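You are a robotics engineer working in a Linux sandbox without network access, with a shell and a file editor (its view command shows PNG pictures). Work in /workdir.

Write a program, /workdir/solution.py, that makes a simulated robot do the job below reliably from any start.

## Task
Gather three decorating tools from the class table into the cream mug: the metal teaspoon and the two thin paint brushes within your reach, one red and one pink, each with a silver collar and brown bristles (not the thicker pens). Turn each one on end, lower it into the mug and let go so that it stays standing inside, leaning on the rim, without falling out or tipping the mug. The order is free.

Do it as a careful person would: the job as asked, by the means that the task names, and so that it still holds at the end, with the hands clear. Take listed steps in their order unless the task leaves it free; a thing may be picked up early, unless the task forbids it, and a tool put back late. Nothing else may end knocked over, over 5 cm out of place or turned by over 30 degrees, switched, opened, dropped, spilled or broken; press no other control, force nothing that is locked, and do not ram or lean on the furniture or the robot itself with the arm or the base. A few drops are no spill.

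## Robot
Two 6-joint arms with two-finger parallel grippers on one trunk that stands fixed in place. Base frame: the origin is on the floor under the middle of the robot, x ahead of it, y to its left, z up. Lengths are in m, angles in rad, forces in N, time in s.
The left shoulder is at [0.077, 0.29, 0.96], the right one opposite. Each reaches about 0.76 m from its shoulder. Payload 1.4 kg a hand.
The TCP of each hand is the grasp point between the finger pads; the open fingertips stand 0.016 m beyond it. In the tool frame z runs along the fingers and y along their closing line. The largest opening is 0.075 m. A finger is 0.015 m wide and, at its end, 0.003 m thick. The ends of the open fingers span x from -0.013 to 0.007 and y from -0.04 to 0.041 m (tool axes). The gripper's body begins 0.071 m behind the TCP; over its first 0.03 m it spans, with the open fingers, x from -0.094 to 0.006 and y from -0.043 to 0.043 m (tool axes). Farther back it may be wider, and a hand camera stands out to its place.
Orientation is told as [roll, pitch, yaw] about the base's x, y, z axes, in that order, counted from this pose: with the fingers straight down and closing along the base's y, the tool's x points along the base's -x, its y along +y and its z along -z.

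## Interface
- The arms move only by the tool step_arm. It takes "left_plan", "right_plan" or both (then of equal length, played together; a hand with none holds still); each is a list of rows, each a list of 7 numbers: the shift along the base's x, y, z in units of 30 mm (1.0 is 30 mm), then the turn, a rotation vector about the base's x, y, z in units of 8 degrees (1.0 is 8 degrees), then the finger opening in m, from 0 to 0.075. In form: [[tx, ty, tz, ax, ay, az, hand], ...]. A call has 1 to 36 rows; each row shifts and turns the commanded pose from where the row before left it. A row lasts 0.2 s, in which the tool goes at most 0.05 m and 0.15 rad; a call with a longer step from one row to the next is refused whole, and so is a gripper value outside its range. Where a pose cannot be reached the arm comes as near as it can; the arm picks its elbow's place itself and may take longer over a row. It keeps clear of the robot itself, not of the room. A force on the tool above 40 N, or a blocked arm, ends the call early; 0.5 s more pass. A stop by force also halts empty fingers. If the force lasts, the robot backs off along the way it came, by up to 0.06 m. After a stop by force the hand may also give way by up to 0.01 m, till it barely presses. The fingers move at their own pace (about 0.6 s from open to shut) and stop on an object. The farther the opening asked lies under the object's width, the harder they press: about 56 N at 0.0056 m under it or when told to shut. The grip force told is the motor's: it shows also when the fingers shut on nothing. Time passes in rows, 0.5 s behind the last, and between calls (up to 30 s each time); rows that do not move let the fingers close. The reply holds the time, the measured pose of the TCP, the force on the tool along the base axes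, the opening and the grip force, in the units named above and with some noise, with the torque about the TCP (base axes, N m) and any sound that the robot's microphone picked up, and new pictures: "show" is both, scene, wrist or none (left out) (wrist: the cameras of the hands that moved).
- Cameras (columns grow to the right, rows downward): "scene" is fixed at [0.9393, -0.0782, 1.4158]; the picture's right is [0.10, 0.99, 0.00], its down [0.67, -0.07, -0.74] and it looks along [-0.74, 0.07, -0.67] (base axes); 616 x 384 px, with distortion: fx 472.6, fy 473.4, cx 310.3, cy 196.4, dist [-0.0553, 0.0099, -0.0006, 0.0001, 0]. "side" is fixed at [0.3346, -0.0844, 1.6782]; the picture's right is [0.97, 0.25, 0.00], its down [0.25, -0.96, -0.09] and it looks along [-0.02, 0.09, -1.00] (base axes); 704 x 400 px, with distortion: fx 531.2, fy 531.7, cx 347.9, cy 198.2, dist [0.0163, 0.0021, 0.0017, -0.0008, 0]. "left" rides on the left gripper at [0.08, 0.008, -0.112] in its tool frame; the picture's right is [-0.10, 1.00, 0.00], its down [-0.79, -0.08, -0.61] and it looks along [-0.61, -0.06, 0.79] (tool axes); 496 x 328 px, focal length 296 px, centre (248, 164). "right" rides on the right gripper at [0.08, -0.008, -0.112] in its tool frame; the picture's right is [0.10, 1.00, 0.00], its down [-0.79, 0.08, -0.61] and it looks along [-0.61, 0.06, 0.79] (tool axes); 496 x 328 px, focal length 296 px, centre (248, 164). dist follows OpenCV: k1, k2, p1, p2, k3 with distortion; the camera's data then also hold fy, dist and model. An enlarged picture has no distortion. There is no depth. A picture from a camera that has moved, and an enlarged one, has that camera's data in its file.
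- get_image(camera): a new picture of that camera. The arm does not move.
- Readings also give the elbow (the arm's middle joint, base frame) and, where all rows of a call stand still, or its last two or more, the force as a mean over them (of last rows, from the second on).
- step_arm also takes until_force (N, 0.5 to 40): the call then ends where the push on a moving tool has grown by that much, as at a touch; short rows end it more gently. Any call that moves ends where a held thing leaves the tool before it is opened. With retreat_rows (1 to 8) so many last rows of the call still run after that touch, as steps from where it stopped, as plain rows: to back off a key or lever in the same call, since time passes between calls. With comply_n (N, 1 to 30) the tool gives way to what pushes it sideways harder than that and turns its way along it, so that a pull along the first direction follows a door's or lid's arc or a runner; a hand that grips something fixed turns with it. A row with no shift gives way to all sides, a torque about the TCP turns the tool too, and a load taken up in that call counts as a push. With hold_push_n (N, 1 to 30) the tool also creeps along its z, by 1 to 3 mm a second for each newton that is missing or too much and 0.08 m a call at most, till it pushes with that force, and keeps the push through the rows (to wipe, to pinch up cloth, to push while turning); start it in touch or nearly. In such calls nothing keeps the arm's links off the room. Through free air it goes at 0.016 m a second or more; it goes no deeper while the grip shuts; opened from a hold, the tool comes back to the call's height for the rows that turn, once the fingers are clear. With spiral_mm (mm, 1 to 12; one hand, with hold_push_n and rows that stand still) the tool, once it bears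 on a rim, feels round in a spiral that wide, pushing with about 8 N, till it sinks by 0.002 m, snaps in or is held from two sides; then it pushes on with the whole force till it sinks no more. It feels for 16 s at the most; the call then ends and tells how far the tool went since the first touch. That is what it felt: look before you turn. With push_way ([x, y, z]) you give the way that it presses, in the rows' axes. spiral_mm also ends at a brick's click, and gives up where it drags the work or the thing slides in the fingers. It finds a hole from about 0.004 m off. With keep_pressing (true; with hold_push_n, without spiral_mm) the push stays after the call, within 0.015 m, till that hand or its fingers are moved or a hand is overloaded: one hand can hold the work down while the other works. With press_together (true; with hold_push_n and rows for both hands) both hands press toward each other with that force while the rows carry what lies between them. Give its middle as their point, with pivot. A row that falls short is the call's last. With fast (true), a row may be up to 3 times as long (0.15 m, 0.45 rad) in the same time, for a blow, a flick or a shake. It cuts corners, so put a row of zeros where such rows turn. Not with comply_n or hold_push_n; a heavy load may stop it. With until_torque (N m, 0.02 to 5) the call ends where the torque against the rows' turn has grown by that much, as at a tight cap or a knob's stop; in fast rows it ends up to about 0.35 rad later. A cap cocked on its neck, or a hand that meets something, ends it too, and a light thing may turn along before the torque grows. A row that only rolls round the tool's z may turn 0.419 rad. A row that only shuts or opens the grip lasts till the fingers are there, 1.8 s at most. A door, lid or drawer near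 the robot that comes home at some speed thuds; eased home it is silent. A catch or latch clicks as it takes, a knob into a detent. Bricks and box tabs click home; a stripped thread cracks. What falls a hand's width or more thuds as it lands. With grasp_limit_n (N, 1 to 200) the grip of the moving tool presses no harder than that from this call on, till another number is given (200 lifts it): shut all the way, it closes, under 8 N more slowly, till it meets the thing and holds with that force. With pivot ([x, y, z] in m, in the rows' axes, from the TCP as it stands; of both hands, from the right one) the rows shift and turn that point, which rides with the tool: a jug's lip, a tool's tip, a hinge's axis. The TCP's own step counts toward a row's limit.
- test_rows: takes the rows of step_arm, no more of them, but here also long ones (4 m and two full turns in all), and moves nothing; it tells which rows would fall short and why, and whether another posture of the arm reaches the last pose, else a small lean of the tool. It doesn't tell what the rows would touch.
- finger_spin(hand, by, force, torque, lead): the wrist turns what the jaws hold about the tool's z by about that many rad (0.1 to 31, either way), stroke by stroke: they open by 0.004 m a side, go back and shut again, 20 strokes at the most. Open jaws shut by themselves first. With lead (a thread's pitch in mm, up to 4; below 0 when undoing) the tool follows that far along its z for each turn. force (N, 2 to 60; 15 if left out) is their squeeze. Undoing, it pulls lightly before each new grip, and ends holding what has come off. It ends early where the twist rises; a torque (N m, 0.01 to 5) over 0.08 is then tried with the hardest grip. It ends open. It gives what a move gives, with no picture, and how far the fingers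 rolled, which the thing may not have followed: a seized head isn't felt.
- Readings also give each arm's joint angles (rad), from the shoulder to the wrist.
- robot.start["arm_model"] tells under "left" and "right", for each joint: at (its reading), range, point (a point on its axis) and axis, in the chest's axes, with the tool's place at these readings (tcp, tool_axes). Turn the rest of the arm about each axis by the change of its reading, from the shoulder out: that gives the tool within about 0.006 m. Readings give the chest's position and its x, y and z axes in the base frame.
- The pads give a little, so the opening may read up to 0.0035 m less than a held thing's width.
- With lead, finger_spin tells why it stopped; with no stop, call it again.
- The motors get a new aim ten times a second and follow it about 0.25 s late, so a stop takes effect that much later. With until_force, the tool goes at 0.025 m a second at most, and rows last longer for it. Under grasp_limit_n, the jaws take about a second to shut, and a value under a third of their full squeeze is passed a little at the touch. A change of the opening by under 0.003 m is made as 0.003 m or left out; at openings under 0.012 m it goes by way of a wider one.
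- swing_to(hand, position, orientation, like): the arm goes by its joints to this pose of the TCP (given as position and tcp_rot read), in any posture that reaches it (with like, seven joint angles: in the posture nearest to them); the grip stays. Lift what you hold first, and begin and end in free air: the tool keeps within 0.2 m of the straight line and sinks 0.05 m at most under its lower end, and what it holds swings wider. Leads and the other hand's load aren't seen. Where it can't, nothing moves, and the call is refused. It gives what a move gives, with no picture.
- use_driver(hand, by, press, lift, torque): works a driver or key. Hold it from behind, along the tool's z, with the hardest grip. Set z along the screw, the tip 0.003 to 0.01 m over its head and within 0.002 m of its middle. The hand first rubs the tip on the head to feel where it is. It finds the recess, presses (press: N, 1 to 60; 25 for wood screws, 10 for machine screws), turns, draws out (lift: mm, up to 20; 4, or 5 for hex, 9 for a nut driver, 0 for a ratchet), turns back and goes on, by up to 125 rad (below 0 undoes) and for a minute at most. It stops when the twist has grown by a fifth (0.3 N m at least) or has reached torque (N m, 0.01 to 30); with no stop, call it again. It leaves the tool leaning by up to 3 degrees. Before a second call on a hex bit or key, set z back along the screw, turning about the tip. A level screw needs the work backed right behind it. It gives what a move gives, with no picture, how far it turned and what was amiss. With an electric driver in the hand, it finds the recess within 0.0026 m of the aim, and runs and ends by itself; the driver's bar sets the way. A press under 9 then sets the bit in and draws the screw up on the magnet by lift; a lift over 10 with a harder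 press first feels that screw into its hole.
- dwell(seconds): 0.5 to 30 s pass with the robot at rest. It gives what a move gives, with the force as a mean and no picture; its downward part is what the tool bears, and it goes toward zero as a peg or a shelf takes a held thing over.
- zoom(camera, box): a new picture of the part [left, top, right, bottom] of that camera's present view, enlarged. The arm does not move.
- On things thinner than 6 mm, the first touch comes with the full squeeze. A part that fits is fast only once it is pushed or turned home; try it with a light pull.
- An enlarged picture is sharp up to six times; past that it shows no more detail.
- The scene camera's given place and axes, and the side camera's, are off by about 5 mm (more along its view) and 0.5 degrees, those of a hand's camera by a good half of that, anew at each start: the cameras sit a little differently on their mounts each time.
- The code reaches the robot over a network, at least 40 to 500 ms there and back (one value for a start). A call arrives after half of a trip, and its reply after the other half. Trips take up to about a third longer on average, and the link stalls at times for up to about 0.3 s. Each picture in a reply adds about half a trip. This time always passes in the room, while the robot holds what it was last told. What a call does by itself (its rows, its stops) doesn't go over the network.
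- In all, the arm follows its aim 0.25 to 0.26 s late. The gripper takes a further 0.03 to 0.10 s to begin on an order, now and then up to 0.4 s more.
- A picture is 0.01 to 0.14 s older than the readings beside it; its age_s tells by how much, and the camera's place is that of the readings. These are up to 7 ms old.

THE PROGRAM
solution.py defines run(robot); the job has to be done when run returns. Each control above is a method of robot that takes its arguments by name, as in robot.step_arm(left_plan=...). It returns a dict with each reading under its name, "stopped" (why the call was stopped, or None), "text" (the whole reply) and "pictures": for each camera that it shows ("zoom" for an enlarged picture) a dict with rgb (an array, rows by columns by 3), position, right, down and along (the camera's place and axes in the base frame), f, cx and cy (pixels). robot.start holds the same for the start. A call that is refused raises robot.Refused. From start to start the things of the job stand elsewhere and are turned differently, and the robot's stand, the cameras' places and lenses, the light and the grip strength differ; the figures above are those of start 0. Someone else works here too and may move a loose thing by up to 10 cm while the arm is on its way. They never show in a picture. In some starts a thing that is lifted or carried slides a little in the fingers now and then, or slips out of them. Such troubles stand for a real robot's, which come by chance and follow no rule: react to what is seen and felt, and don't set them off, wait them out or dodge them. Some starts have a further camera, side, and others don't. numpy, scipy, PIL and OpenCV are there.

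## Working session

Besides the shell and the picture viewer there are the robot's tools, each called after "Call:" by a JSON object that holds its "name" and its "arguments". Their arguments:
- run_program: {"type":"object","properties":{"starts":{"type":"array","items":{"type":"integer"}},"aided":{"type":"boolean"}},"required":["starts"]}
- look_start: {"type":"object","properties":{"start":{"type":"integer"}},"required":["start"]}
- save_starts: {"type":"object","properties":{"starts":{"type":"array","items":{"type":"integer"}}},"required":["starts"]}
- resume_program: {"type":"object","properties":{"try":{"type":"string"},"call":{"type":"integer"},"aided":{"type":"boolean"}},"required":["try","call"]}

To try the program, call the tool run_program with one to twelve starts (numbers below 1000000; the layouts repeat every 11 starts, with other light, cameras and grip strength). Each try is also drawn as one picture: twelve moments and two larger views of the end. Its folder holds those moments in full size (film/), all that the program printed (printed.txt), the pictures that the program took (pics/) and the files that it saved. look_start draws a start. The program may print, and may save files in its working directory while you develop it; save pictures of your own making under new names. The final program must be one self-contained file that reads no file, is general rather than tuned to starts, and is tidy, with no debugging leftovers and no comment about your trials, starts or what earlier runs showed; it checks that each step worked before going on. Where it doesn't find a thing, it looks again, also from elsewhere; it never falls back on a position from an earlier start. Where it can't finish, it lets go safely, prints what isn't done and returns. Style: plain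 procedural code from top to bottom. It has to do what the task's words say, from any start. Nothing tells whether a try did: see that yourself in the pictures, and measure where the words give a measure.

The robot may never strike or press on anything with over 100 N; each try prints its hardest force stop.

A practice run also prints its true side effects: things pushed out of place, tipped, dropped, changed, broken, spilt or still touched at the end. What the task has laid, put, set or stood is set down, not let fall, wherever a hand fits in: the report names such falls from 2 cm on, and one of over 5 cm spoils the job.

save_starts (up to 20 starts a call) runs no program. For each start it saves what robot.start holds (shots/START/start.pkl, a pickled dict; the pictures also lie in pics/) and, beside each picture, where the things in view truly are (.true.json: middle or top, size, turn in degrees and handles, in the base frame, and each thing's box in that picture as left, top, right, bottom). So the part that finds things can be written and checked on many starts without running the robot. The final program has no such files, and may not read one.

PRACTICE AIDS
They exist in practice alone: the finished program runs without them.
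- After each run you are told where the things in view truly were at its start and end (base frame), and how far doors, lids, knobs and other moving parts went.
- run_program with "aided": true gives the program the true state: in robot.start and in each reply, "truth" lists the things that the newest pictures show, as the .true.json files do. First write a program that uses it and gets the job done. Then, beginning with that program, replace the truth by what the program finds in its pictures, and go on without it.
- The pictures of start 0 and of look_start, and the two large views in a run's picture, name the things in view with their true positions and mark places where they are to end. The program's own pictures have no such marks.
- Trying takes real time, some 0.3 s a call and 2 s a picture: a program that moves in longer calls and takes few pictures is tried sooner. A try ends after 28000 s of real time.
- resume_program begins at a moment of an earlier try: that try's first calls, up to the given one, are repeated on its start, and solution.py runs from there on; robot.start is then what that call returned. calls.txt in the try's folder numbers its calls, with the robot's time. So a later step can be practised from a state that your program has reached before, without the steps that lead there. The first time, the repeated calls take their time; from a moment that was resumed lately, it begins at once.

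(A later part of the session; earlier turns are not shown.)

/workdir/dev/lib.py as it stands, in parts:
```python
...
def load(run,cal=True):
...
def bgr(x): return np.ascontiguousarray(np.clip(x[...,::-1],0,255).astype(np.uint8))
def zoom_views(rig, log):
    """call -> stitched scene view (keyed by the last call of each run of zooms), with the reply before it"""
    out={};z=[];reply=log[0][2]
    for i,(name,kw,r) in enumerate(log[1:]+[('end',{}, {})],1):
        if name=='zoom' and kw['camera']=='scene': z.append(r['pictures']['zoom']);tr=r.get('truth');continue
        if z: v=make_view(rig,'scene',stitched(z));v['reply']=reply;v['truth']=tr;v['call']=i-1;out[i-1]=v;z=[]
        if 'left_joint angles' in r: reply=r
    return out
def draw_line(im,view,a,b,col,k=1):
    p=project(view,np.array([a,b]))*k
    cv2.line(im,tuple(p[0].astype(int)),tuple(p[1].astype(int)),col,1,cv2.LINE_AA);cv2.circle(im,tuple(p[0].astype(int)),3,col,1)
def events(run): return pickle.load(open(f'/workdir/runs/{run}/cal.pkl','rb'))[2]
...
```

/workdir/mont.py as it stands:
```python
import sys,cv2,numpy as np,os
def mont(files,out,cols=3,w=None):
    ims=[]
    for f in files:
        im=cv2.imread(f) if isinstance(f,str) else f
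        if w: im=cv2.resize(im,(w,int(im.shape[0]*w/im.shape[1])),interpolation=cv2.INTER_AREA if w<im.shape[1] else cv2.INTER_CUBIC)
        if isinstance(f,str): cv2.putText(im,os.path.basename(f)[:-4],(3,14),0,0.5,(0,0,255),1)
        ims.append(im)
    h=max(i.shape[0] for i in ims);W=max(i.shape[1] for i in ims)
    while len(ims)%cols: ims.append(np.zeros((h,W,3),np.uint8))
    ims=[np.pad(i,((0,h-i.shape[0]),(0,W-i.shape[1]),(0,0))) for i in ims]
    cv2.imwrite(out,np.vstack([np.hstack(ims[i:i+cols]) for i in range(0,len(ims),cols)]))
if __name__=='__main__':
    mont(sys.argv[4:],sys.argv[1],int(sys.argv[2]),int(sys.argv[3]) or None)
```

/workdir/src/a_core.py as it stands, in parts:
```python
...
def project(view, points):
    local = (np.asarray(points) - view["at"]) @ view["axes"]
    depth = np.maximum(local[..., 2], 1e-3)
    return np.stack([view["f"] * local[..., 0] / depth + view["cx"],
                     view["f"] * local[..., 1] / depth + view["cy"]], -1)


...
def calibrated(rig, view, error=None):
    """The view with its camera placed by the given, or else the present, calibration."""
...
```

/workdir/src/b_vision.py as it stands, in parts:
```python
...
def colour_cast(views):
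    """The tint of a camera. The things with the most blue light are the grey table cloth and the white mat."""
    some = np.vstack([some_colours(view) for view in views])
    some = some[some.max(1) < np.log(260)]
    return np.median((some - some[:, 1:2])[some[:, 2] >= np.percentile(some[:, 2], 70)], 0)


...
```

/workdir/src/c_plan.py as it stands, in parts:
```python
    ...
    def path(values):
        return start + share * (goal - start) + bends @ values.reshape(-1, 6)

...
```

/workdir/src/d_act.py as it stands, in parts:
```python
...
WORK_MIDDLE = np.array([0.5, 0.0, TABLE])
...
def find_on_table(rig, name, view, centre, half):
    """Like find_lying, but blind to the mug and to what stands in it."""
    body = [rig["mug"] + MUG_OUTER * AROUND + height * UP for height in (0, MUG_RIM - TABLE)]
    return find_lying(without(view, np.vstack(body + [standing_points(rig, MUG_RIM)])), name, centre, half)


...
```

```bash
cd /workdir && cat src/b_vision.py
```

```text
# ----------------------------------------------------------- seeing the tools
# A tool's pose is the place of its tail end, the way from there to its head, and where its hollow side faces ("up").

LENGTH = {"teaspoon": 0.140, "red brush": 0.135, "pink brush": 0.155}
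LYING_HEIGHT = {"teaspoon": TABLE + 0.009, "red brush": TABLE + 0.0035, "pink brush": TABLE + 0.0035}
BOWL_MIDDLE = 0.1175
SPOON_ARCH = [0, 0.022, 0.085, 0.1], [-0.0055, -0.007, 0.006, 0.0005]
SPOON_WIDTH = [0.015, 0.08], [0.008, 0.003]
SPOON_EDGE = np.array([[along, np.interp(along, *SPOON_WIDTH) / 2, np.interp(along, *SPOON_ARCH)]
                       for along in np.linspace(0.002, 0.09, 10)])
BOWL_EDGE = [BOWL_MIDDLE, 0, 0.0005] + [0.023, 0.0145, 0] * heading(both_ways(2.8, 21))
SPOON_OUTLINE = SPOON_EDGE, SPOON_EDGE * [1, -1, 1], BOWL_EDGE
PAINT, REDNESS, THIN, GLINT = range(4)
EDGE = 0.05


def soft(value, low, high):
    return np.clip((value - low) / (high - low), 0, 1)


def some_colours(view):
    return np.log(blur(view["rgb"], 0.6)[::4, ::4][view["clear"][::4, ::4] > 0] + 10)


def colour_cast(views):
    """The tint of a camera. The things with the most blue light are the grey table cloth and the white mat."""
    some = np.vstack([some_colours(view) for view in views])
    some = some[some.max(1) < np.log(260)]
    return np.median((some - some[:, 1:2])[some[:, 2] >= np.percentile(some[:, 2], 70)], 0)


def balanced(view):
    """Log colours of the view, counted from the grey of the table cloth and the mat."""
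    cast = colour_cast([view]) if view["cast"] is None else view["cast"]
    some = some_colours(view) - cast
    grey = some[(np.ptp(some, axis=1) < 0.1) & (some[:, 1] > np.median(some[:, 1]))]
    return np.log(blur(view["rgb"], 0.6) + 10) - cast - np.median((grey if len(grey) > 200 else some)[:, 1])


def standing_out(colours, size):
    """How far each pixel's log colour lies from the median of its surround."""
    levels = np.clip(64 * colours + 190, 0, 255).astype(np.uint8)
    return cv2.absdiff(levels, cv2.medianBlur(levels, 2 * int(size / 2) + 3)).max(2) / 64


def with_marks(view, spot, before=None):
    """The view with maps of its edges and of how much each pixel looks like paint, is red, is thin and glints.

    With an earlier view from the same place, the things that have not changed are left out.
    """
    millimetre = 0.001 * view["f"] / norm(spot - view["at"])
    colours = balanced(view)
    red, green, blue = colours.transpose(2, 0, 1)
    washed_out = soft(view["rgb"][..., 0], 235, 250)
    paint = soft(np.minimum(red - green, red + blue - 2 * green), 0.06, 0.36 - 0.18 * washed_out)
    tint = blur(np.dstack([red - green, green - blue]), 2 * millimetre)
    steel = (soft(tint[..., 0], -0.14, -0.05) * soft(tint[..., 0], 0.3, 0.18) * soft(tint[..., 1], 0.55, 0.35)
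             * soft(blur(green, 2 * millimetre), -1.6, -1.1))
    if before is not None:
        scale = view["f"] / before["f"]
        shift = [view[key] - scale * before[key] + (scale - 1) / 2 for key in ("cx", "cy")]
        change = colours - cv2.warpAffine(balanced(before), np.c_[scale * np.eye(2), shift], green.shape[::-1])
        colours, steel = change - np.median(change, (0, 1)), 1
        paint = paint * soft(np.abs(colours).max(2), 0.1, 0.25)
    thin = np.tanh(blur(standing_out(colours, 20 * millimetre), 0.8 * millimetre) / 0.2) * (1 - paint)
    glint = steel * np.tanh(blur(standing_out(colours, 10 * millimetre), 2.5 * millimetre) / 0.15)
    down, right = np.gradient(blur(colours, 0.25 * millimetre), 1 / millimetre, axis=(0, 1))
    moments = down ** 2 - right ** 2, -2 * down * right, down ** 2 + right ** 2
    edges = blur(np.dstack([moment.mean(2) for moment in moments]), 0.8 * millimetre)
    return dict(view, marks=np.dstack([paint, (red - green) / 0.15, thin, glint]).astype(np.float32),
                edges=edges[..., :2] / (edges[..., 2:] + EDGE ** 2))


def tool_parts(name):
    """Each part's mark, stations along the tool, offsets of its inside and surround, and weight.

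    A negative weight stands for places where the mark has to be absent.
    """
    length = LENGTH[name]
    if name == "teaspoon":
        return [(THIN, np.linspace(0.003, 0.088, 10), 0.0015, 0.01, 0.7),
                (GLINT, np.linspace(0.105, 0.131, 4), 0.007, 0.024, 1),
                (THIN, np.array([-0.013, -0.009, -0.005]), 0.0, 0.01, -0.5)]
    return [(PAINT, np.linspace(0.003, length - 0.037, 16), 0.001, 0.007, 1),
            (THIN, length - np.array([0.028, 0.023, 0.018]), 0.001, 0.008, 0.2),
            (REDNESS, length - np.array([0.009, 0.006]), 0.0, 0.007, 0.4),
            (PAINT, np.r_[-0.008, -0.003, length - np.array([0.031, 0.025, 0.019])], 0.0, 0.02, -1)]


def outline_match(view, points, mug):
    """How well the picture's edges run along each of the lines of points."""
    middles = (points[:, 1:] + points[:, :-1]) / 2
    edges, seen = sample(view, view["edges"], middles)
    course = np.diff(project(view, points), axis=1) @ [1, 1j]
    agreement = np.real((edges @ [1, -1j]) * (course / (np.abs(course) + 1e-6)) ** 2)
    return np.maximum(np.where(seen & past_mug(view, mug, middles), agreement, 0.2).mean(1), 0)


def likeness(view, name, tails, ways, ups, mug=None):
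    """How well a marked view shows the tool in each of the poses, from 0 to 1; a given mug may hide parts."""
    across = np.cross(tails - view["at"], ways)
    across /= norm(across)[:, None]
    result = np.ones(len(tails))
    for mark, stations, inside, outside, weight in tool_parts(name):
        arch = np.interp(stations, *SPOON_ARCH) * (name == "teaspoon")
        spine = tails[:, None] + stations[:, None] * ways[:, None] + arch[:, None] * ups[:, None]
        points = spine[:, :, None] + np.array([-inside, inside, -outside, outside])[:, None] * across[:, None, None]
        values, shown = sample(view, view["marks"], points.reshape(len(tails), -1, 3))
        values, shown = values.reshape(len(tails), -1, 4, 4), shown.reshape(len(tails), -1, 4)
        seen = shown[..., :2].all(-1) & past_mug(view, mug, spine)
        contrast = np.clip(values[..., :2, mark].mean(-1) - (values[..., 2:, mark] * shown[..., 2:]).max(-1), 0, 1)
        evidence = np.where(seen, contrast if weight > 0 else 1 - contrast, 0.3 if weight > 0 else 0.8).mean(1)
        if mark == PAINT and weight > 0:
            redder = soft((values[..., :2, REDNESS].mean(-1) * seen).max(1), 3.5, 4.4)
            evidence *= 0.5 + 0.5 * (redder if name == "red brush" else 1 - redder)
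        result *= 1 - abs(weight) * (1 - evidence)
    if name == "teaspoon":
        axes = np.stack(np.broadcast_arrays(ways, np.cross(ups, ways), ups), -1)
        left, right, bowl = (outline_match(view, placed(tails, axes, line), mug) for line in SPOON_OUTLINE)
        result = np.sqrt(result * (left + right) / 2 * soft(bowl, 0.1, 0.7))
    return result


def best_fit(score, guesses, steps, keep=6):
    """Improve the best few guesses on ever finer grids; gives the best values and their score."""
    scores = np.concatenate([score(guesses[i:i + 4000]) for i in range(0, len(guesses), 4000)])
    nudges = np.stack(grid(*[size * np.array([0, -2, -1, 1, 2]) if size else [0] for size in steps]), -1)
    found = []
    for _ in range(keep):
        values = guesses[scores.argmax()]
        scores[(np.abs(guesses - values) <= 5 * np.array(steps)).all(1)] = -1
        for scale in (2, 1, 1, 0.5, 0.25):
            tried = score(values + scale * nudges)
            values = values + scale * nudges[tried.argmax()]
        found.append((values, tried.max()))
    return max(found, key=lambda fit: fit[1])


def middle_of(name, pose):
    return pose["tail"] + LENGTH[name] / 2 * pose["way"]


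def one_sided(view, tails, ways):
    """How much the colour differs between the two sides of a handle, as it does along a mere gap between two things."""
    spine = tails[:, None] + np.linspace(0.01, 0.08, 5)[:, None] * ways[:, None]
    aside = 0.011 * np.cross(UP, ways)[:, None]
    (left, left_seen), (right, right_seen) = (sample(view, view["marks"], spine + sign * aside) for sign in (1, -1))
    return soft(np.abs(np.median((left - right)[..., REDNESS] * left_seen * right_seen, 1)), 0.4, 1.1)


def fit_lying(view, name, anchor, guesses):
    """The best pose on the table, either side up, from guesses of the angle and of a point at anchor from the tail."""
    def poses(values):
        ways = heading(values[:, 2])
        return np.c_[values[:, :2], np.full(len(values), LYING_HEIGHT[name])] - anchor * ways, ways, values[:, 3:] * UP

    def score(values):
        tails, ways, ups = poses(values)
        doubt = 0.4 * one_sided(view, tails, ways) if name == "teaspoon" else 0
        return likeness(view, name, tails, ways, ups) * (1 - doubt) * np.where(values[:, 3] > 0, 1, 0.88)

    index, face = grid(np.arange(len(guesses)), [1, -1] if name == "teaspoon" else [1])
    values, best = best_fit(score, np.c_[guesses[index], face], [0.0015, 0.0015, 0.02, 0])
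    return {key: vectors[0] for key, vectors in zip(("tail", "way", "up"), poses(values[None]))}, best


def find_lying(view, name, centre, half):
    """The tool on the table within a square: its pose and its likeness."""
    view = with_marks(view, centre)
    points = plane_points(centre, half, 0.002, LYING_HEIGHT[name])
    marks, seen = sample(view, view["marks"], points)
    if name == "teaspoon":
        anchor, mark = BOWL_MIDDLE, blur(marks[..., GLINT] * seen, 4) - blur(marks[..., GLINT] * seen, 12)
        likely = (mark > 0.2) & (mark > 0.9 * cv2.dilate(mark, disc(5)))
    else:
        anchor, mark = LENGTH[name] / 2, marks[..., PAINT] * seen
        likely = (mark > 0.6) & (cv2.blur(mark, (13, 13)) < 0.6)
    likely &= within_reach(points)
    if not likely.any():
        return None, 0.0
    spots = points[likely][np.argsort(-mark[likely])[:1200]]
    index, angle = grid(np.arange(len(spots)), np.radians(np.arange(0, 360, 3)))
    return fit_lying(view, name, anchor, np.c_[spots[index, :2], angle])


def refind_lying(view, name, tail, way):
    """The tool close to where it was seen before: its pose and its likeness."""
    along, aside, angle = grid(both_ways(0.018, 13), both_ways(0.012, 13), both_ways(0.1, 7))
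    middles = tail + (LENGTH[name] / 2 + along[:, None]) * way + aside[:, None] * np.cross(UP, way)
    guesses = np.c_[middles[:, :2], np.arctan2(way[1], way[0]) + angle]
    return fit_lying(with_marks(view, middles.mean(0)), name, LENGTH[name] / 2, guesses)


def within_reach(points):
    return np.minimum(*(norm(points - shoulder(hand)) for hand in SIDE)) < 0.8


# ------------------------------------------------------------- seeing the mug

MUG_FLOOR, MUG_RIM, MUG_INNER, MUG_OUTER = TABLE + 0.009, TABLE + 0.097, 0.035, 0.039
AROUND = heading(np.radians(np.arange(0, 360, 10)))
HANDLE_BEND = both_ways(1.3, 9)[:, None]
HANDLES = AROUND[:, None] * (0.046 + 0.026 * np.cos(HANDLE_BEND)) + (0.052 + 0.03 * np.sin(HANDLE_BEND)) * UP


def cream_marks(view):
    """Maps of the brightness, of how well the colour fits the mug's glaze, and of that or else a glare."""
    red, green, blue = balanced(view).transpose(2, 0, 1)
    warm, yellow = blur(red - green, 1), blur(green - blue, 1)
    cream = soft(yellow, 0.03, 0.08) * soft(yellow, 0.28, 0.22) * soft(warm, -0.05, -0.01) * soft(warm, 0.13, 0.09)
    return np.dstack([green, cream, np.maximum(cream, soft(blur(view["rgb"].max(2), 1), 215, 240))]).astype(np.float32)


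def find_mug(view, centre, half):
    """The mug within a square, by its bright rim round a shaded inside and by its wall: its place and its likeness."""
    marks = cream_marks(view)

    def score(values):
        middles = np.c_[values, np.full(len(values), MUG_RIM)][:, None]
        (rim, rim_seen), (wall, seen), (deep, _) = (sample(view, marks, middles + radius * AROUND)
                                                    for radius in (0.037, 0.0325, 0.026))
        evidence = np.tanh(np.maximum(rim[..., 0] - wall[..., 0], 0) / 0.25) * np.maximum(wall[..., 1], deep[..., 1])
        outside = middles + (0.036 * AROUND - np.array([0.025, 0.045, 0.065, 0.085])[:, None, None] * UP).reshape(-1, 3)
        glaze, glaze_seen = sample(view, marks, outside)
        sight = view["at"] - outside
        facing = soft(np.sum(sight * np.tile(AROUND, (4, 1)), -1) / norm(sight), 0.2, 0.4)
        bare = np.sum(facing * np.where(glaze_seen, 1 - glaze[..., 2], 0.6), 1) / (facing.sum(1) + 1)
        return np.where(rim_seen & seen, evidence, 0.15).mean(1) * (1 - 0.6 * bare)

    points = plane_points(centre, half, 0.003, MUG_RIM)
    inside, seen = sample(view, marks, points)
    likely = (cv2.dilate(blur(inside[..., 1] * seen, 4), disc(5)) > 0.3) & within_reach(points)
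    if not likely.any():
        return None, 0.0
    values, best = best_fit(score, points[likely][:, :2], [0.0015, 0.0015])
    return np.r_[values, TABLE], best


def find_handle(views, mugs):
    """Points of the empty mug's handle, counted from the mug's place, in all the directions that the views suggest."""
    scores = 0
    for view, mug in zip(views, mugs):
        marks, points = cream_marks(view), mug + HANDLES
        across = np.cross(points - view["at"], np.gradient(points, axis=1))
        across /= norm(across)[..., None]
        (middle, seen), (left, _), (right, _) = (sample(view, marks, points + aside * across)
                                                 for aside in (0, 0.012, -0.012))
        scores += ((middle - (left + right) / 2)[..., 1] * seen * past_mug(view, mug, points)).mean(1)
    return HANDLES[scores > 0.75 * scores.max()].reshape(-1, 3)


# ------------------------------------------- seeing tools in the hand and the mug

def past_mug(view, mug, points):
    """Which of the points the mug's wall does not hide."""
    if mug is None:
        return True
    rays = view["at"] - points
    at_rim = points + rays * (np.maximum(MUG_RIM - points[..., 2], 0) / rays[..., 2])[..., None]
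    inside = norm((points - mug)[..., :2]) < MUG_OUTER
    return (points[..., 2] > MUG_RIM) | (inside == (norm((at_rim - mug)[..., :2]) < MUG_OUTER - 0.004 * inside))


def without(view, points):
    """The view with the part masked that a solid body round the points covers."""
    outline = cv2.convexHull(project(view, points).astype(np.int32))
    return dict(view, clear=cv2.fillConvexPoly(view["clear"].copy(), outline, 0))


def side_on(eye, spots, ways):
    """How much of their length tools show to a camera: 0 when they point at it, 1 when they lie across its view."""
    return norm(np.cross(ways, eye - spots)) / norm(eye - spots)


def ends(name, foot, rise, head_up):
    """Tail and way of a tool that is given by its lower end."""
    return (foot, rise) if head_up else (foot + LENGTH[name] * rise, -rise)


def find_held(view, before, name, grip, pose, opening, mug):
    """The grip that a view shows, as the tool may have slid and turned between the pads, and its likeness."""
    position, axes = pose
    view = with_marks(view, position, before)
    pinched = grip["foot"] + (LENGTH[name] - 0.02) * grip["rise"]
    spread = np.array([0.7, 0.06, 0.025, 0.025])
    for part in (finger_points(opening, 1), finger_points(opening, -1), CARRIAGE, WRIST):
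        if norm(placed(position, axes, part).mean(0) - view["at"]) < norm(position - view["at"]) + 0.01:
            view = without(view, placed(position, axes, part))

    def grips(values):
        swing = turn(values[:, :1] * [0, 1, 0])
        rise, up = swing @ grip["rise"], swing @ grip["up"]
        held_at = pinched + values[:, 2:3] * [0, 1, 0] + values[:, 3:] * up
        return held_at - (LENGTH[name] - 0.02 + values[:, 1:2]) * rise, rise, up

    def score(values):
        foot, rise, up = (vector @ axes.T for vector in grips(values))
        found = likeness(view, name, *ends(name, position + foot, rise, grip["by_head"]), up, mug)
        return found / (1 + norm(values / spread) ** 2)

    guesses = np.stack(grid(both_ways(1.5, 101), both_ways(0.03, 11), both_ways(0.009, 7), both_ways(0.009, 7)), -1)
    values, best = best_fit(score, guesses, [0.015, 0.002, 0.001, 0.001])
    foot, rise, up = grips(values[None])
    return dict(grip, foot=foot[0], rise=rise[0], up=up[0]), best * (1 + norm(values / spread) ** 2)


def rim_cover(view, mug, angles):
    """How surely something dark covers the bright rim in each of the directions, seen from above."""
    around = np.radians(np.arange(0, 360, 3))
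    ring = mug + (MUG_RIM - TABLE) * UP + np.array([0.036, 0.037, 0.038])[:, None, None] * heading(around)
    colours, seen = sample(view, balanced(view), ring)
    light = colours[..., 1].max(0)
    cover = np.where(seen.all(0), soft(np.median(light) - light, 0.12, 0.33), 0.3)
    return np.interp(angles, around, np.max([np.roll(cover, shift) for shift in range(-3, 4)], 0), period=2 * np.pi)


def leaning(feet, toward, out):
    """Feet and rises, counted from the mug's place, of tools that lean on the rim in the given directions."""
    feet = np.c_[feet, np.full(len(feet), MUG_FLOOR + 0.002 - TABLE)]
    rises = (MUG_RIM - TABLE) * UP + out * heading(toward) - feet
    return feet, rises / norm(rises)[:, None]


def find_standing(views, mugs, name, expected, others):
    """The tool in the mug, from views with the mug's place in each: how it leans on the rim, and its likeness.

    Other tools, given by their two ends, are masked.
    """
    views = [with_marks(view, mug + 0.06 * UP) for view, mug in zip(views, mugs)]
    for other in others:
        body = (other[:, None] + 0.005 * AROUND).reshape(-1, 3)
        views = [without(view, mug + body) for view, mug in zip(views, mugs)]
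    angles = np.radians(np.arange(0, 360, 5))
    cover = np.ones(len(angles))
    if name == "teaspoon" and views[-1]["camera"] != "scene":
        cover = rim_cover(views[-1], mugs[-1], angles)

    def seen(values):
        feet, rises = leaning(values[:, :2], values[:, 2], values[:, 3:4])
        ups = np.cross(rises, heading(values[:, 2] + np.pi / 2 * values[:, 4]))
        ups /= norm(ups)[:, None]
        found = [likeness(view, name, *ends(name, mug + feet, rises, expected["by_head"]), ups, mug)
                 * soft(side_on(view["at"], mug + feet, rises), 0.03, 0.15)
                 for view, mug in zip(views, mugs)]
        possible = (norm(values[:, :2]) < MUG_INNER) & (np.abs(values[:, 3] - 0.03) < 0.01)
        return np.mean(found, 0) * np.interp(values[:, 2], angles, cover, period=2 * np.pi) * possible, feet, rises

    def score(values):
        found, _, rises = seen(values)
        return found / (1 + norm(rises - expected["rise"]) ** 2)

    across = both_ways(0.03, 11)
    guesses = np.stack(grid(across, across, angles, [0.03], range(4 if name == "teaspoon" else 1)), -1)
    values, _ = best_fit(score, guesses[norm(guesses[:, :2]) < MUG_INNER], [0.002, 0.002, 0.04, 0.002, 0])
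    found, feet, rises = seen(values[None])
    return dict(expected, foot=feet[0], rise=rises[0]), found[0]
```

```bash
cd /workdir && cat > t80.py <<'EOF'
import sys; sys.path.insert(0,'dev')
from lib import *
run=sys.argv[1]
rig,views,log=load(run)
ev=events(run)
Z=zoom_views(rig,log)
out=[]
for e in ev:
    if e['tag']!='scene': continue
    v=Z.get(e['call'])
    if v is None: continue
    rig['error']=e['error']; rig['mug']=e['mug']; rig['standing']=e['standing']
    if e['mug'] is None: continue
    v['cast']=colour_cast([v])
    v=calibrated(rig,v)
    pose,score=find_on_table(rig,'teaspoon',v,WORK_MIDDLE,0.55)
    print(e['call'],round(score,2),pose['tail'],pose['way'],pose['up'])
    last=(v,pose)
v,pose=last
im=bgr(v['rgb']).copy()
draw_line(im,v,pose['tail']+[0,0.02,0],pose['tail']+0.14*pose['way']+[0,0.02,0],(0,255,0))
print(im.shape)
p=project(v,np.array([pose['tail']+0.07*pose['way']]))[0].astype(int)
crop=im[max(p[1]-250,0):p[1]+250,max(p[0]-300,0):p[0]+300]
big=cv2.resize(im,None,fx=1000/im.shape[1],fy=1000/im.shape[1],interpolation=cv2.INTER_AREA)
H=max(big.shape[0],crop.shape[0])
o=np.zeros((H,1000+crop.shape[1],3),np.uint8);o[:big.shape[0],:1000]=big;o[:crop.shape[0],1000:]=crop
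cv2.imwrite('v/m.png',o)
EOF
python3 t80.py 041_start4009
```

```text
49 0.73 [ 0.716 -0.128  0.739] [-0.993 -0.117  0.   ] [0. 0. 1.]
112 0.41 [0.181 0.163 0.739] [-0.606 -0.796  0.   ] [0. 0. 1.]
157 0.42 [0.182 0.163 0.739] [-0.618 -0.786  0.   ] [0. 0. 1.]
256 0.42 [0.181 0.163 0.739] [-0.616 -0.788  0.   ] [0. 0. 1.]
(779, 1571, 3)
```

View /workdir/v/m.png

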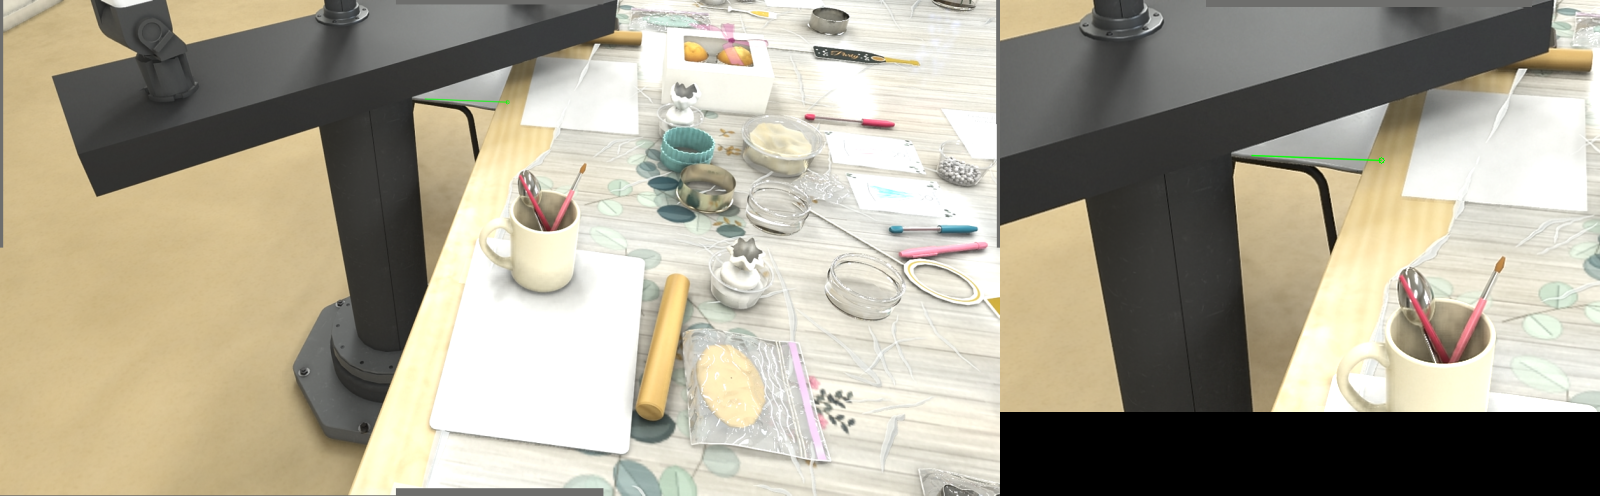

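```bash
cd /workdir && cat src/c_plan.py
```

```text
# ---------------------------------------------------------------- planning
# A tool is taken near one end, with the rest of it under the sloping side of the fingers,
# so that it hangs down when the hand comes to the mug from the side. A grip tells where
# the tool lies in the hand: its free end ("foot") and the way from there to its other end ("rise").

CROSSBAR = ([-0.03, -0.41, 0.83], [0.2, 0.41, 0.89])
CLUTTER_TOP = TABLE + 0.09
IN_VIEW = np.array([-0.04, 0.0, 0.13])
SEARCH_SPOTS = np.stack(grid([0.32, 0.48, 0.64], [-0.36, -0.12, 0.12, 0.36], [TABLE]), -1)
DROP = 0.005
AWKWARD, TOO_COSTLY = 8, 30

# Where a tool may be pinched: the distance from its tail (from its head if negative), the fingers'
# openings on the way down and just before they close, the widths that a good grip reads, and how far
# the hand may be rolled before its higher finger passes over the tool.
HOLDS = {"handle": {"at": 0.028, "open": 0.024, "near": 0.013, "widths": (0.0055, 0.0095), "roll": 7},
         "bowl": {"at": -0.022, "open": 0.046, "near": 0.034, "widths": (0.024, 0.03), "roll": 10},
         "neck": {"at": 0.075, "open": 0.024, "near": 0.013, "widths": (0.001, 0.007), "roll": 35},
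         "tail": {"at": 0.018, "open": 0.024, "near": 0.013, "widths": (0.0015, 0.0075), "roll": 14},
         "collar": {"at": -0.022, "open": 0.024, "near": 0.013, "widths": (0.002, 0.0075), "roll": 20},
         "belly": {"at": -0.045, "open": 0.024, "near": 0.013, "widths": (0.002, 0.0085), "roll": 27}}


def shortfall(gap, wanted):
    """0 where the gap is as wide as wanted, 1 where it is gone, and steeply more beyond."""
    return (np.maximum(wanted - gap, 0) / wanted) ** 2


def holds_of(name):
    """The holds by the tail, by the head and by the middle."""
    return ("handle", "bowl", "neck") if name == "teaspoon" else ("tail", "collar", "belly")


def standing_points(rig, lowest):
    """Points of the tools that already stand in the mug."""
    points = np.zeros((0, 3))
    for name, tool in rig["standing"].items():
        tail, way = ends(name, rig["mug"] + tool["foot"], tool["rise"], tool["by_head"])
        aside = heading(np.arctan2(way[1], way[0]) + np.pi / 2) * (0.011 if name == "teaspoon" else 0)
        shaft = tail + np.linspace(0, LENGTH[name], 24)[:, None] * way
        points = np.vstack([points, shaft, shaft[-5] + aside, shaft[-5] - aside])
    return points[points[:, 2] > lowest]


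def mug_top(rig):
    return standing_points(rig, MUG_RIM)[:, 2].max(initial=MUG_RIM)


def crowding(rig, hand, position, axes, opening):
    """Cost of poses for coming near the joints' limits, the trunk, the mug and what stands in it.

    All places where the handle could be cost a little, in case it was not seen where it is.
    """
    wall = [MUG_OUTER * AROUND[::2] + height * UP for height in np.linspace(0.025, MUG_RIM - TABLE, 5)]
    mug, handles = rig["mug"] + np.vstack(wall + [rig["handle"]]), rig["mug"] + HANDLES[::2, 5::2].reshape(-1, 3)
    to_mug, to_tools, to_handles = (gap_to_hand(position, axes, opening, points).min(-1, initial=1)
                                    for points in (mug, standing_points(rig, MUG_RIM), handles))
    to_trunk = gap_to_box(placed(position, axes, hand_points(opening)), *CROSSBAR).min(-1)
    return (np.minimum(shortfall(joint_room(joints_for(hand, position, axes)), 0.08), 2)
            + 8 * shortfall(to_trunk, 0.035) + 12 * shortfall(to_mug, 0.016) + 20 * shortfall(to_tools - 0.004, 0.022)
            + np.minimum(shortfall(to_handles, 0.016), 2))


def blocking(rig, points, spot):
    """Cost of sets of an arm's points for coming between the scene camera and a spot."""
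    sight = rig["scene_at"] - spot
    share = np.clip((points - spot) @ sight / (sight @ sight), 0, 1)
    return np.minimum(shortfall(norm(points - spot - share[..., None] * sight).min(-1) - 0.05, 0.05), 1)


def headroom(points):
    """Height of points over the things on the table, which may be taller beside the work area."""
    return points[..., 2] - CLUTTER_TOP - 0.13 * soft(np.abs(points[..., 1]), 0.42, 0.52)


def parking_place(rig, hand):
    """Joint angles that keep the arm out of the other one's way and out of the scene camera's view."""
    usual = np.radians([68 * SIDE[hand], -5, 85, 65, 90, 0])
    swings = SIDE[hand] * np.arange(-60, 31, 15)
    changes = grid(swings, [-40, -30, -15, 0, 15, 30], [-45, -20, 0, 20, 40], [-30, 0], [0], [0])
    q = usual + np.radians(np.stack(changes, -1))
    fingers_and_camera = placed(*tool_pose(hand, q), np.array([[0, 0, -0.02], [0.08, 0, -0.12]]))
    points = np.concatenate([arm_points(hand, q), fingers_and_camera], 1)
    hidden = np.mean([blocking(rig, points, spot) for spot in SEARCH_SPOTS], 0)
    in_front = np.minimum(points[..., 0] - 0.22, 0.5 - SIDE[hand] * points[..., 1]).max(1)
    cost = (20 * hidden + 0.3 * norm(q - usual) + 5 * shortfall(norm(points - rig["scene_at"]).min(1), 0.25)
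            + 20 * np.maximum(in_front, 0) + 100 * np.maximum(CLUTTER_TOP + 0.2 - points[..., 2].min(1), 0))
    return q[cost.argmin()]


def pick_pose(pick):
    """The hand's pose with its fingertips on the table, and the grip that it gets there."""
    tail, way, by_head, tilt, roll = (pick[key] for key in ("tail", "way", "by_head", "tilt", "roll"))
    length, hold = LENGTH[pick["name"]], HOLDS[pick["hold"]]
    foot, rise = (tail, way) if by_head else (tail + length * way, -way)
    ahead = -np.sign(tilt) * rise
    axes = hand_axes(np.arctan2(ahead[1], ahead[0]), tilt, roll)
    position = tail + hold["at"] % length * way - axes @ [0.005 * np.sign(tilt), 0, 0.016]
    position -= (tail[2] - TABLE) * np.cross(ahead, axes[:, 1]) / np.cos(roll)
    return position, axes, {"foot": (foot - position) @ axes, "rise": rise @ axes, "up": pick["up"] @ axes,
                            "by_head": by_head, "open": hold["open"]}


def hover_place(pick, axes):
    """Where the hand's camera has the whole tool in view before the fingers."""
    return middle_of(pick["name"], pick) - axes @ IN_VIEW


def nearest_joints(hand, position, axes):
    """Joint angles within their ranges for a pose; where it is out of reach, the hand keeps its height and leans."""
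    q = joints_for(hand, position, axes)
    if joint_room(q) >= 0:
        return q

    def misfit(angles):
        place, turned = tool_pose(hand, angles)
        return np.r_[(place - position) * [10, 10, 100], (turned - axes).ravel()]

    return least_squares(misfit, np.clip(q, JOINT_LOW + 0.01, JOINT_HIGH - 0.01), bounds=(JOINT_LOW, JOINT_HIGH)).x


def insertion(rig, grip, axes, shift, heights):
    """The hand's places while the tool's foot sinks to each of the heights, its shaft staying inside the rim."""
    rise, heights = axes @ grip["rise"], np.asarray(heights)[:, None, None]
    slant = rise / rise[:, 2:] * [1, 1, 0]
    feet = rig["mug"] * [1, 1, 0] + shift + heights * UP - slant * np.maximum(MUG_RIM - heights, 0) / 2
    return feet - axes @ grip["foot"], feet


def backing_off(axes):
    """The shift that takes the open fingers off a tool that they have let go."""
    return 0.015 * UP - 0.03 * axes[..., 2]


def stance_cost(rig, name, by_head, feet, rises):
    """Cost of stances for coming near the mug's wall, or near the other tools while going in and tipping to the rim.

    A brush's foot belongs well behind the middle: from there it slides to the wall at once and not some time later.
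    """
    half_width = 0.012 if name == "teaspoon" and not by_head else 0.004
    lean = norm(rises[:, :2])
    toward = rises * [1, 1, 0] / lean[:, None]
    at_rim = feet + rises * ((MUG_RIM - feet[:, 2]) / rises[:, 2])[:, None]
    outmost = np.maximum(norm((feet - rig["mug"])[:, :2]) + half_width, norm((at_rim - rig["mug"])[:, :2]) + 0.004)
    cost = 3 * shortfall(MUG_INNER - outmost, 0.016) + 4 * shortfall(lean, 0.25) * bool(rig["standing"])
    if name != "teaspoon":
        cost += 3 * soft(np.sum((rig["mug"] - feet) * toward, 1), 0.018, 0.006)
    others = standing_points(rig, 0) - feet[:, None]
    to_go = MUG_INNER - 0.004 - np.sum((at_rim - rig["mug"]) * toward, 1)
    for share, weight in ((0, 2), (0.5, 1), (1, 1)):
        shaft = at_rim + share * to_go[:, None] * toward - feet
        apart = norm(np.cross(others, shaft[:, None])).min(-1, initial=1) / norm(shaft) - half_width - 0.004
        cost += weight * shortfall(apart, 0.014)
    landing = at_rim + to_go[:, None] * toward
    return cost + 4 * shortfall(norm(standing_points(rig, MUG_RIM) - landing[:, None]).min(-1, initial=1), 0.045)


def plan_release(rig, hand, name, grip):
    """The best way to stand a held tool in the mug: its cost, the hand's axes and the shift from the mug's middle."""
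    lean, toward, spin = np.radians(grid([5, 11, 17, 23], np.arange(0, 360, 30), np.arange(0, 360, 8)))
    upright = Rotation.align_vectors([UP], [grip["rise"]])[0].as_matrix()
    axes = turn(lean[:, None] * heading(toward + np.pi / 2)) @ turn(spin[:, None] * UP) @ upright
    heights = [MUG_FLOOR + DROP, MUG_RIM - 0.03, mug_top(rig) + 0.02]
    places, _ = insertion(rig, grip, axes, 0, heights)
    q = joints_for(hand, places, np.broadcast_to(axes, places.shape + (3,)))
    room = joint_room(q).min(0)
    hidden = sum(blocking(rig, arm_points(hand, q[stage]), rig["mug"] + (height - TABLE) * UP)
                 for stage, height in ((0, MUG_RIM), (2, MUG_RIM), (2, heights[2] + 0.05)))
    hidden += 3 * shortfall(side_on(rig["scene_at"], rig["mug"] + 0.18 * UP, axes @ grip["rise"]), 0.5)
    shifts = np.vstack([[0, 0, 0], 0.012 * AROUND[::6]])
    index, shift = grid(np.nonzero(room > 0)[0], np.arange(len(shifts)))
    if not len(index):
        return np.inf, None, None
    axes, shift = axes[index], shifts[shift]
    places, feet = insertion(rig, grip, axes, shift, heights)
    cost = (stance_cost(rig, name, grip["by_head"], feet[0], axes @ grip["rise"]) + 2 * lean[index] + 20 * norm(shift)
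            + shortfall(room[index], 0.08) + hidden[index])
    best = np.argsort(cost)[:500]
    passed = places[0], places[1], places[0] + backing_off(axes)
    cost = cost[best] + 2 * np.max([crowding(rig, hand, place[best], axes[best], grip["open"]) for place in passed], 0)
    lowest = placed(places[0][best], axes[best], hand_points(0))[..., 2].min(1)
    cost += 4 * shortfall(lowest - TABLE - 0.03, 0.06)
    return cost.min(), axes[best[cost.argmin()]], shift[best[cost.argmin()]]


def pick_cost(rig, pick):
    """Cost of a pick for the poses that it goes through and for how securely it grips."""
    position, axes, grip = pick_pose(pick)
    hover = hover_place(pick, axes)
    places = np.vstack([position, np.linspace(position + 0.04 * UP, hover, 5), position + 0.09 * UP])
    axes = np.array([axes] * len(places))
    room = joint_room(joints_for(pick["hand"], places[:2], axes[:2])).min()
    if room < 0.02:
        return np.inf
    tilt, rolled = pick["tilt"], np.degrees(pick["roll"]) / HOLDS[pick["hold"]]["roll"]
    tilted = 10 * max(tilt - 0.3, 0) ** 2 if tilt > 0 else 1.5 + 20 * tilt ** 2
    insecure = 2.5 * rolled ** 2 + tilted + (pick["hold"] in ("bowl", "tail"))
    return crowding(rig, pick["hand"], places, axes, grip["open"]).max() + 6 * shortfall(room, 0.07) + insecure


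def pick_options(rig, name, pose, holds, spent):
    """Costs and picks for each hand, hold and tilt at its best roll, cheapest first; spent holds cost more."""
    options = []
    for hand in rig["hands"]:
        for by_head, hold in zip((False, True), holds):
            for tilt in np.radians([10, 17, 24, 31, 38, 45, -10, -17, -24]):
                picks = [dict(pose, name=name, hand=hand, hold=hold, by_head=by_head, tilt=tilt, roll=roll)
                         for roll in both_ways(np.radians(HOLDS[hold]["roll"]), 11)]
                costs = [pick_cost(rig, pick) for pick in picks]
                options.append((min(costs) + 2 * spent.count((hand, hold)), picks[np.argmin(costs)]))
    return sorted(options, key=lambda option: option[0])


def free_places(rig, name, tail, way):
    """Tails and ways near a lying tool where the table is bare."""
    view, length = calibrated(rig, rig["survey"]), LENGTH[name]
    colours = balanced(view)
    busy = np.maximum(soft(colours.min(2), -0.35, -0.6), soft(colours[..., 0] - colours[..., 2], 0.15, 0.3))
    x, y, angle = grid(both_ways(0.15, 11), both_ways(0.15, 11), both_ways(np.pi / 2, 11))
    ways = heading(np.arctan2(way[1], way[0]) + angle)
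    tails = tail + length / 2 * (way - ways) + np.c_[x, y, 0 * x]
    along, aside = grid(np.linspace(-0.015, length + 0.015, 18), both_ways(0.02, 7))
    points = tails[:, None] + along[:, None] * ways[:, None] + aside[:, None] * np.cross(UP, ways)[:, None]
    values, seen = sample(view, busy, points)
    own = norm(points - tail - np.clip((points - tail) @ way, 0, length)[..., None] * way) < 0.018
    blocked = np.where(own, 0, np.where(seen & past_mug(view, rig["mug"], points), values, 1)).mean(1) > 0.04
    blocked |= norm((points - rig["mug"])[..., :2]).min(1) < MUG_OUTER + 0.02
    return tails[~blocked], ways[~blocked]


def plan_shift(rig, name, pose, spent):
    """A pick by the middle that lays the tool down where it is easier to take, with the cost of both picks."""
    holds = holds_of(name)
    first_cost, first = pick_options(rig, name, pose, 2 * holds[2:], spent)[0]
    seconds = [dict(first, hand=hand, hold=hold, by_head=by_head, tilt=0.54, roll=0.0)
               for hand in rig["hands"] for by_head, hold in zip((False, True), holds)]
    releases = [plan_release(rig, second["hand"], name, pick_pose(second)[2])[0] for second in seconds]
    best, lowest = None, np.inf
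    for tail, way in zip(*free_places(rig, name, pose["tail"], pose["way"])):
        laid = {"tail": tail, "way": way}
        distance = norm(middle_of(name, laid) - middle_of(name, pose))
        cost = first_cost + pick_cost(rig, dict(first, **laid)) / 2 + 5 * distance
        if cost < lowest:
            cost += min(pick_cost(rig, dict(second, **laid)) + release for second, release in zip(seconds, releases))
        if cost < lowest:
            best, lowest = dict(first, laid=laid), cost
    return lowest, best


def plan_pick(rig, name, pose, spent):
    """The best pick for taking a lying tool to the mug, or else for laying it down nearer; None if there is none."""
    best, lowest = None, TOO_COSTLY
    for cost, pick in pick_options(rig, name, pose, holds_of(name)[:2], spent):
        if cost < lowest:
            cost += plan_release(rig, pick["hand"], name, pick_pose(pick)[2])[0]
        if cost < lowest:
            best, lowest = pick, cost
    if lowest > AWKWARD:
        cost, pick = plan_shift(rig, name, pose, spent)
        if cost + 3 < lowest:
            return pick
    return best


def gap_to_cylinder(points, centre, radius, top):
    out, above = norm(points[..., :2] - centre[:2]) - radius, points[..., 2] - top
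    return np.where((out > 0) & (above > 0), np.hypot(out, above), np.maximum(out, above))


def route(rig, hand, goal, load=None):
    """Joint waypoints to the goal that keep the hand and its load over the things on the table."""
    start = true_joints(rig, hand)
    body = hand_points(rig["opening"][hand])
    share = np.linspace(0, 1, 21)[:, None]
    bends = np.sin(np.pi * share * [1, 2, 3, 4])
    tools = standing_points(rig, MUG_RIM)

    def path(values):
        return start + share * (goal - start) + bends @ values.reshape(-1, 6)

    def misfit(values):
        q = path(values)
        poses = tool_pose(hand, q)
        points = placed(*poses, body if load is None else np.vstack([body, load]))
        gaps = [headroom(points), gap_to_box(points, *CROSSBAR) - 0.025]
        if rig["mug"] is not None:
            gaps.append(gap_to_cylinder(points, rig["mug"], 0.08, tools[:, 2].max(initial=MUG_RIM)))
        terms = [values * np.repeat([1, 2, 3, 4], 6), 100 * np.maximum(0.015 - np.min(gaps, -1), 0),
                 300 * np.maximum(0.025 - gap_to_hand(*poses, rig["opening"][hand], tools), 0),
                 100 * np.minimum(joint_room(q), 0)]
        if load is not None:
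            middle = points[:, len(body):].mean(1)
            terms.append(8 * (middle - middle[0] - share * (middle[-1] - middle[0])))
        return np.concatenate([term.ravel() for term in terms])

    return path(least_squares(misfit, np.zeros(24), max_nfev=25).x)[1:]


def viewpoint(rig, hand, spot, roll=None):
    """Joint angles from which the hand's camera looks down on a spot, or None."""
    yaw, tilt, lean, distance = grid(np.radians(np.arange(0, 360, 12)), np.radians([-25, -15, -5, 5, 15, 25]),
                                     np.radians([-15, 0, 15]), [0.24, 0.29, 0.34])
    axes = hand_axes(yaw, tilt, lean)
    sight = axes @ [-0.45, 0, 0.893]
    position = spot - axes @ rig["mount"][hand][0] - distance[:, None] * sight
    q = joints_for(hand, position, axes)
    points = placed(position, axes, hand_points(WIDE_OPEN))
    free = (joint_room(q) > 0.03) & (headroom(points).min(1) > 0.04) & (gap_to_box(points, *CROSSBAR).min(1) > 0.04)
    if rig["mug"] is not None:
        free &= gap_to_cylinder(points, rig["mug"], 0.08, mug_top(rig)).min(1) > 0.025
    effort = np.abs(q[:, 5] - roll) if roll is not None else 0.1 * norm(q - true_joints(rig, hand))
    cost = effort + 5 * (1 + sight[:, 2]) + 2 * distance
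    return q[free][cost[free].argmin()] if free.any() else None
```

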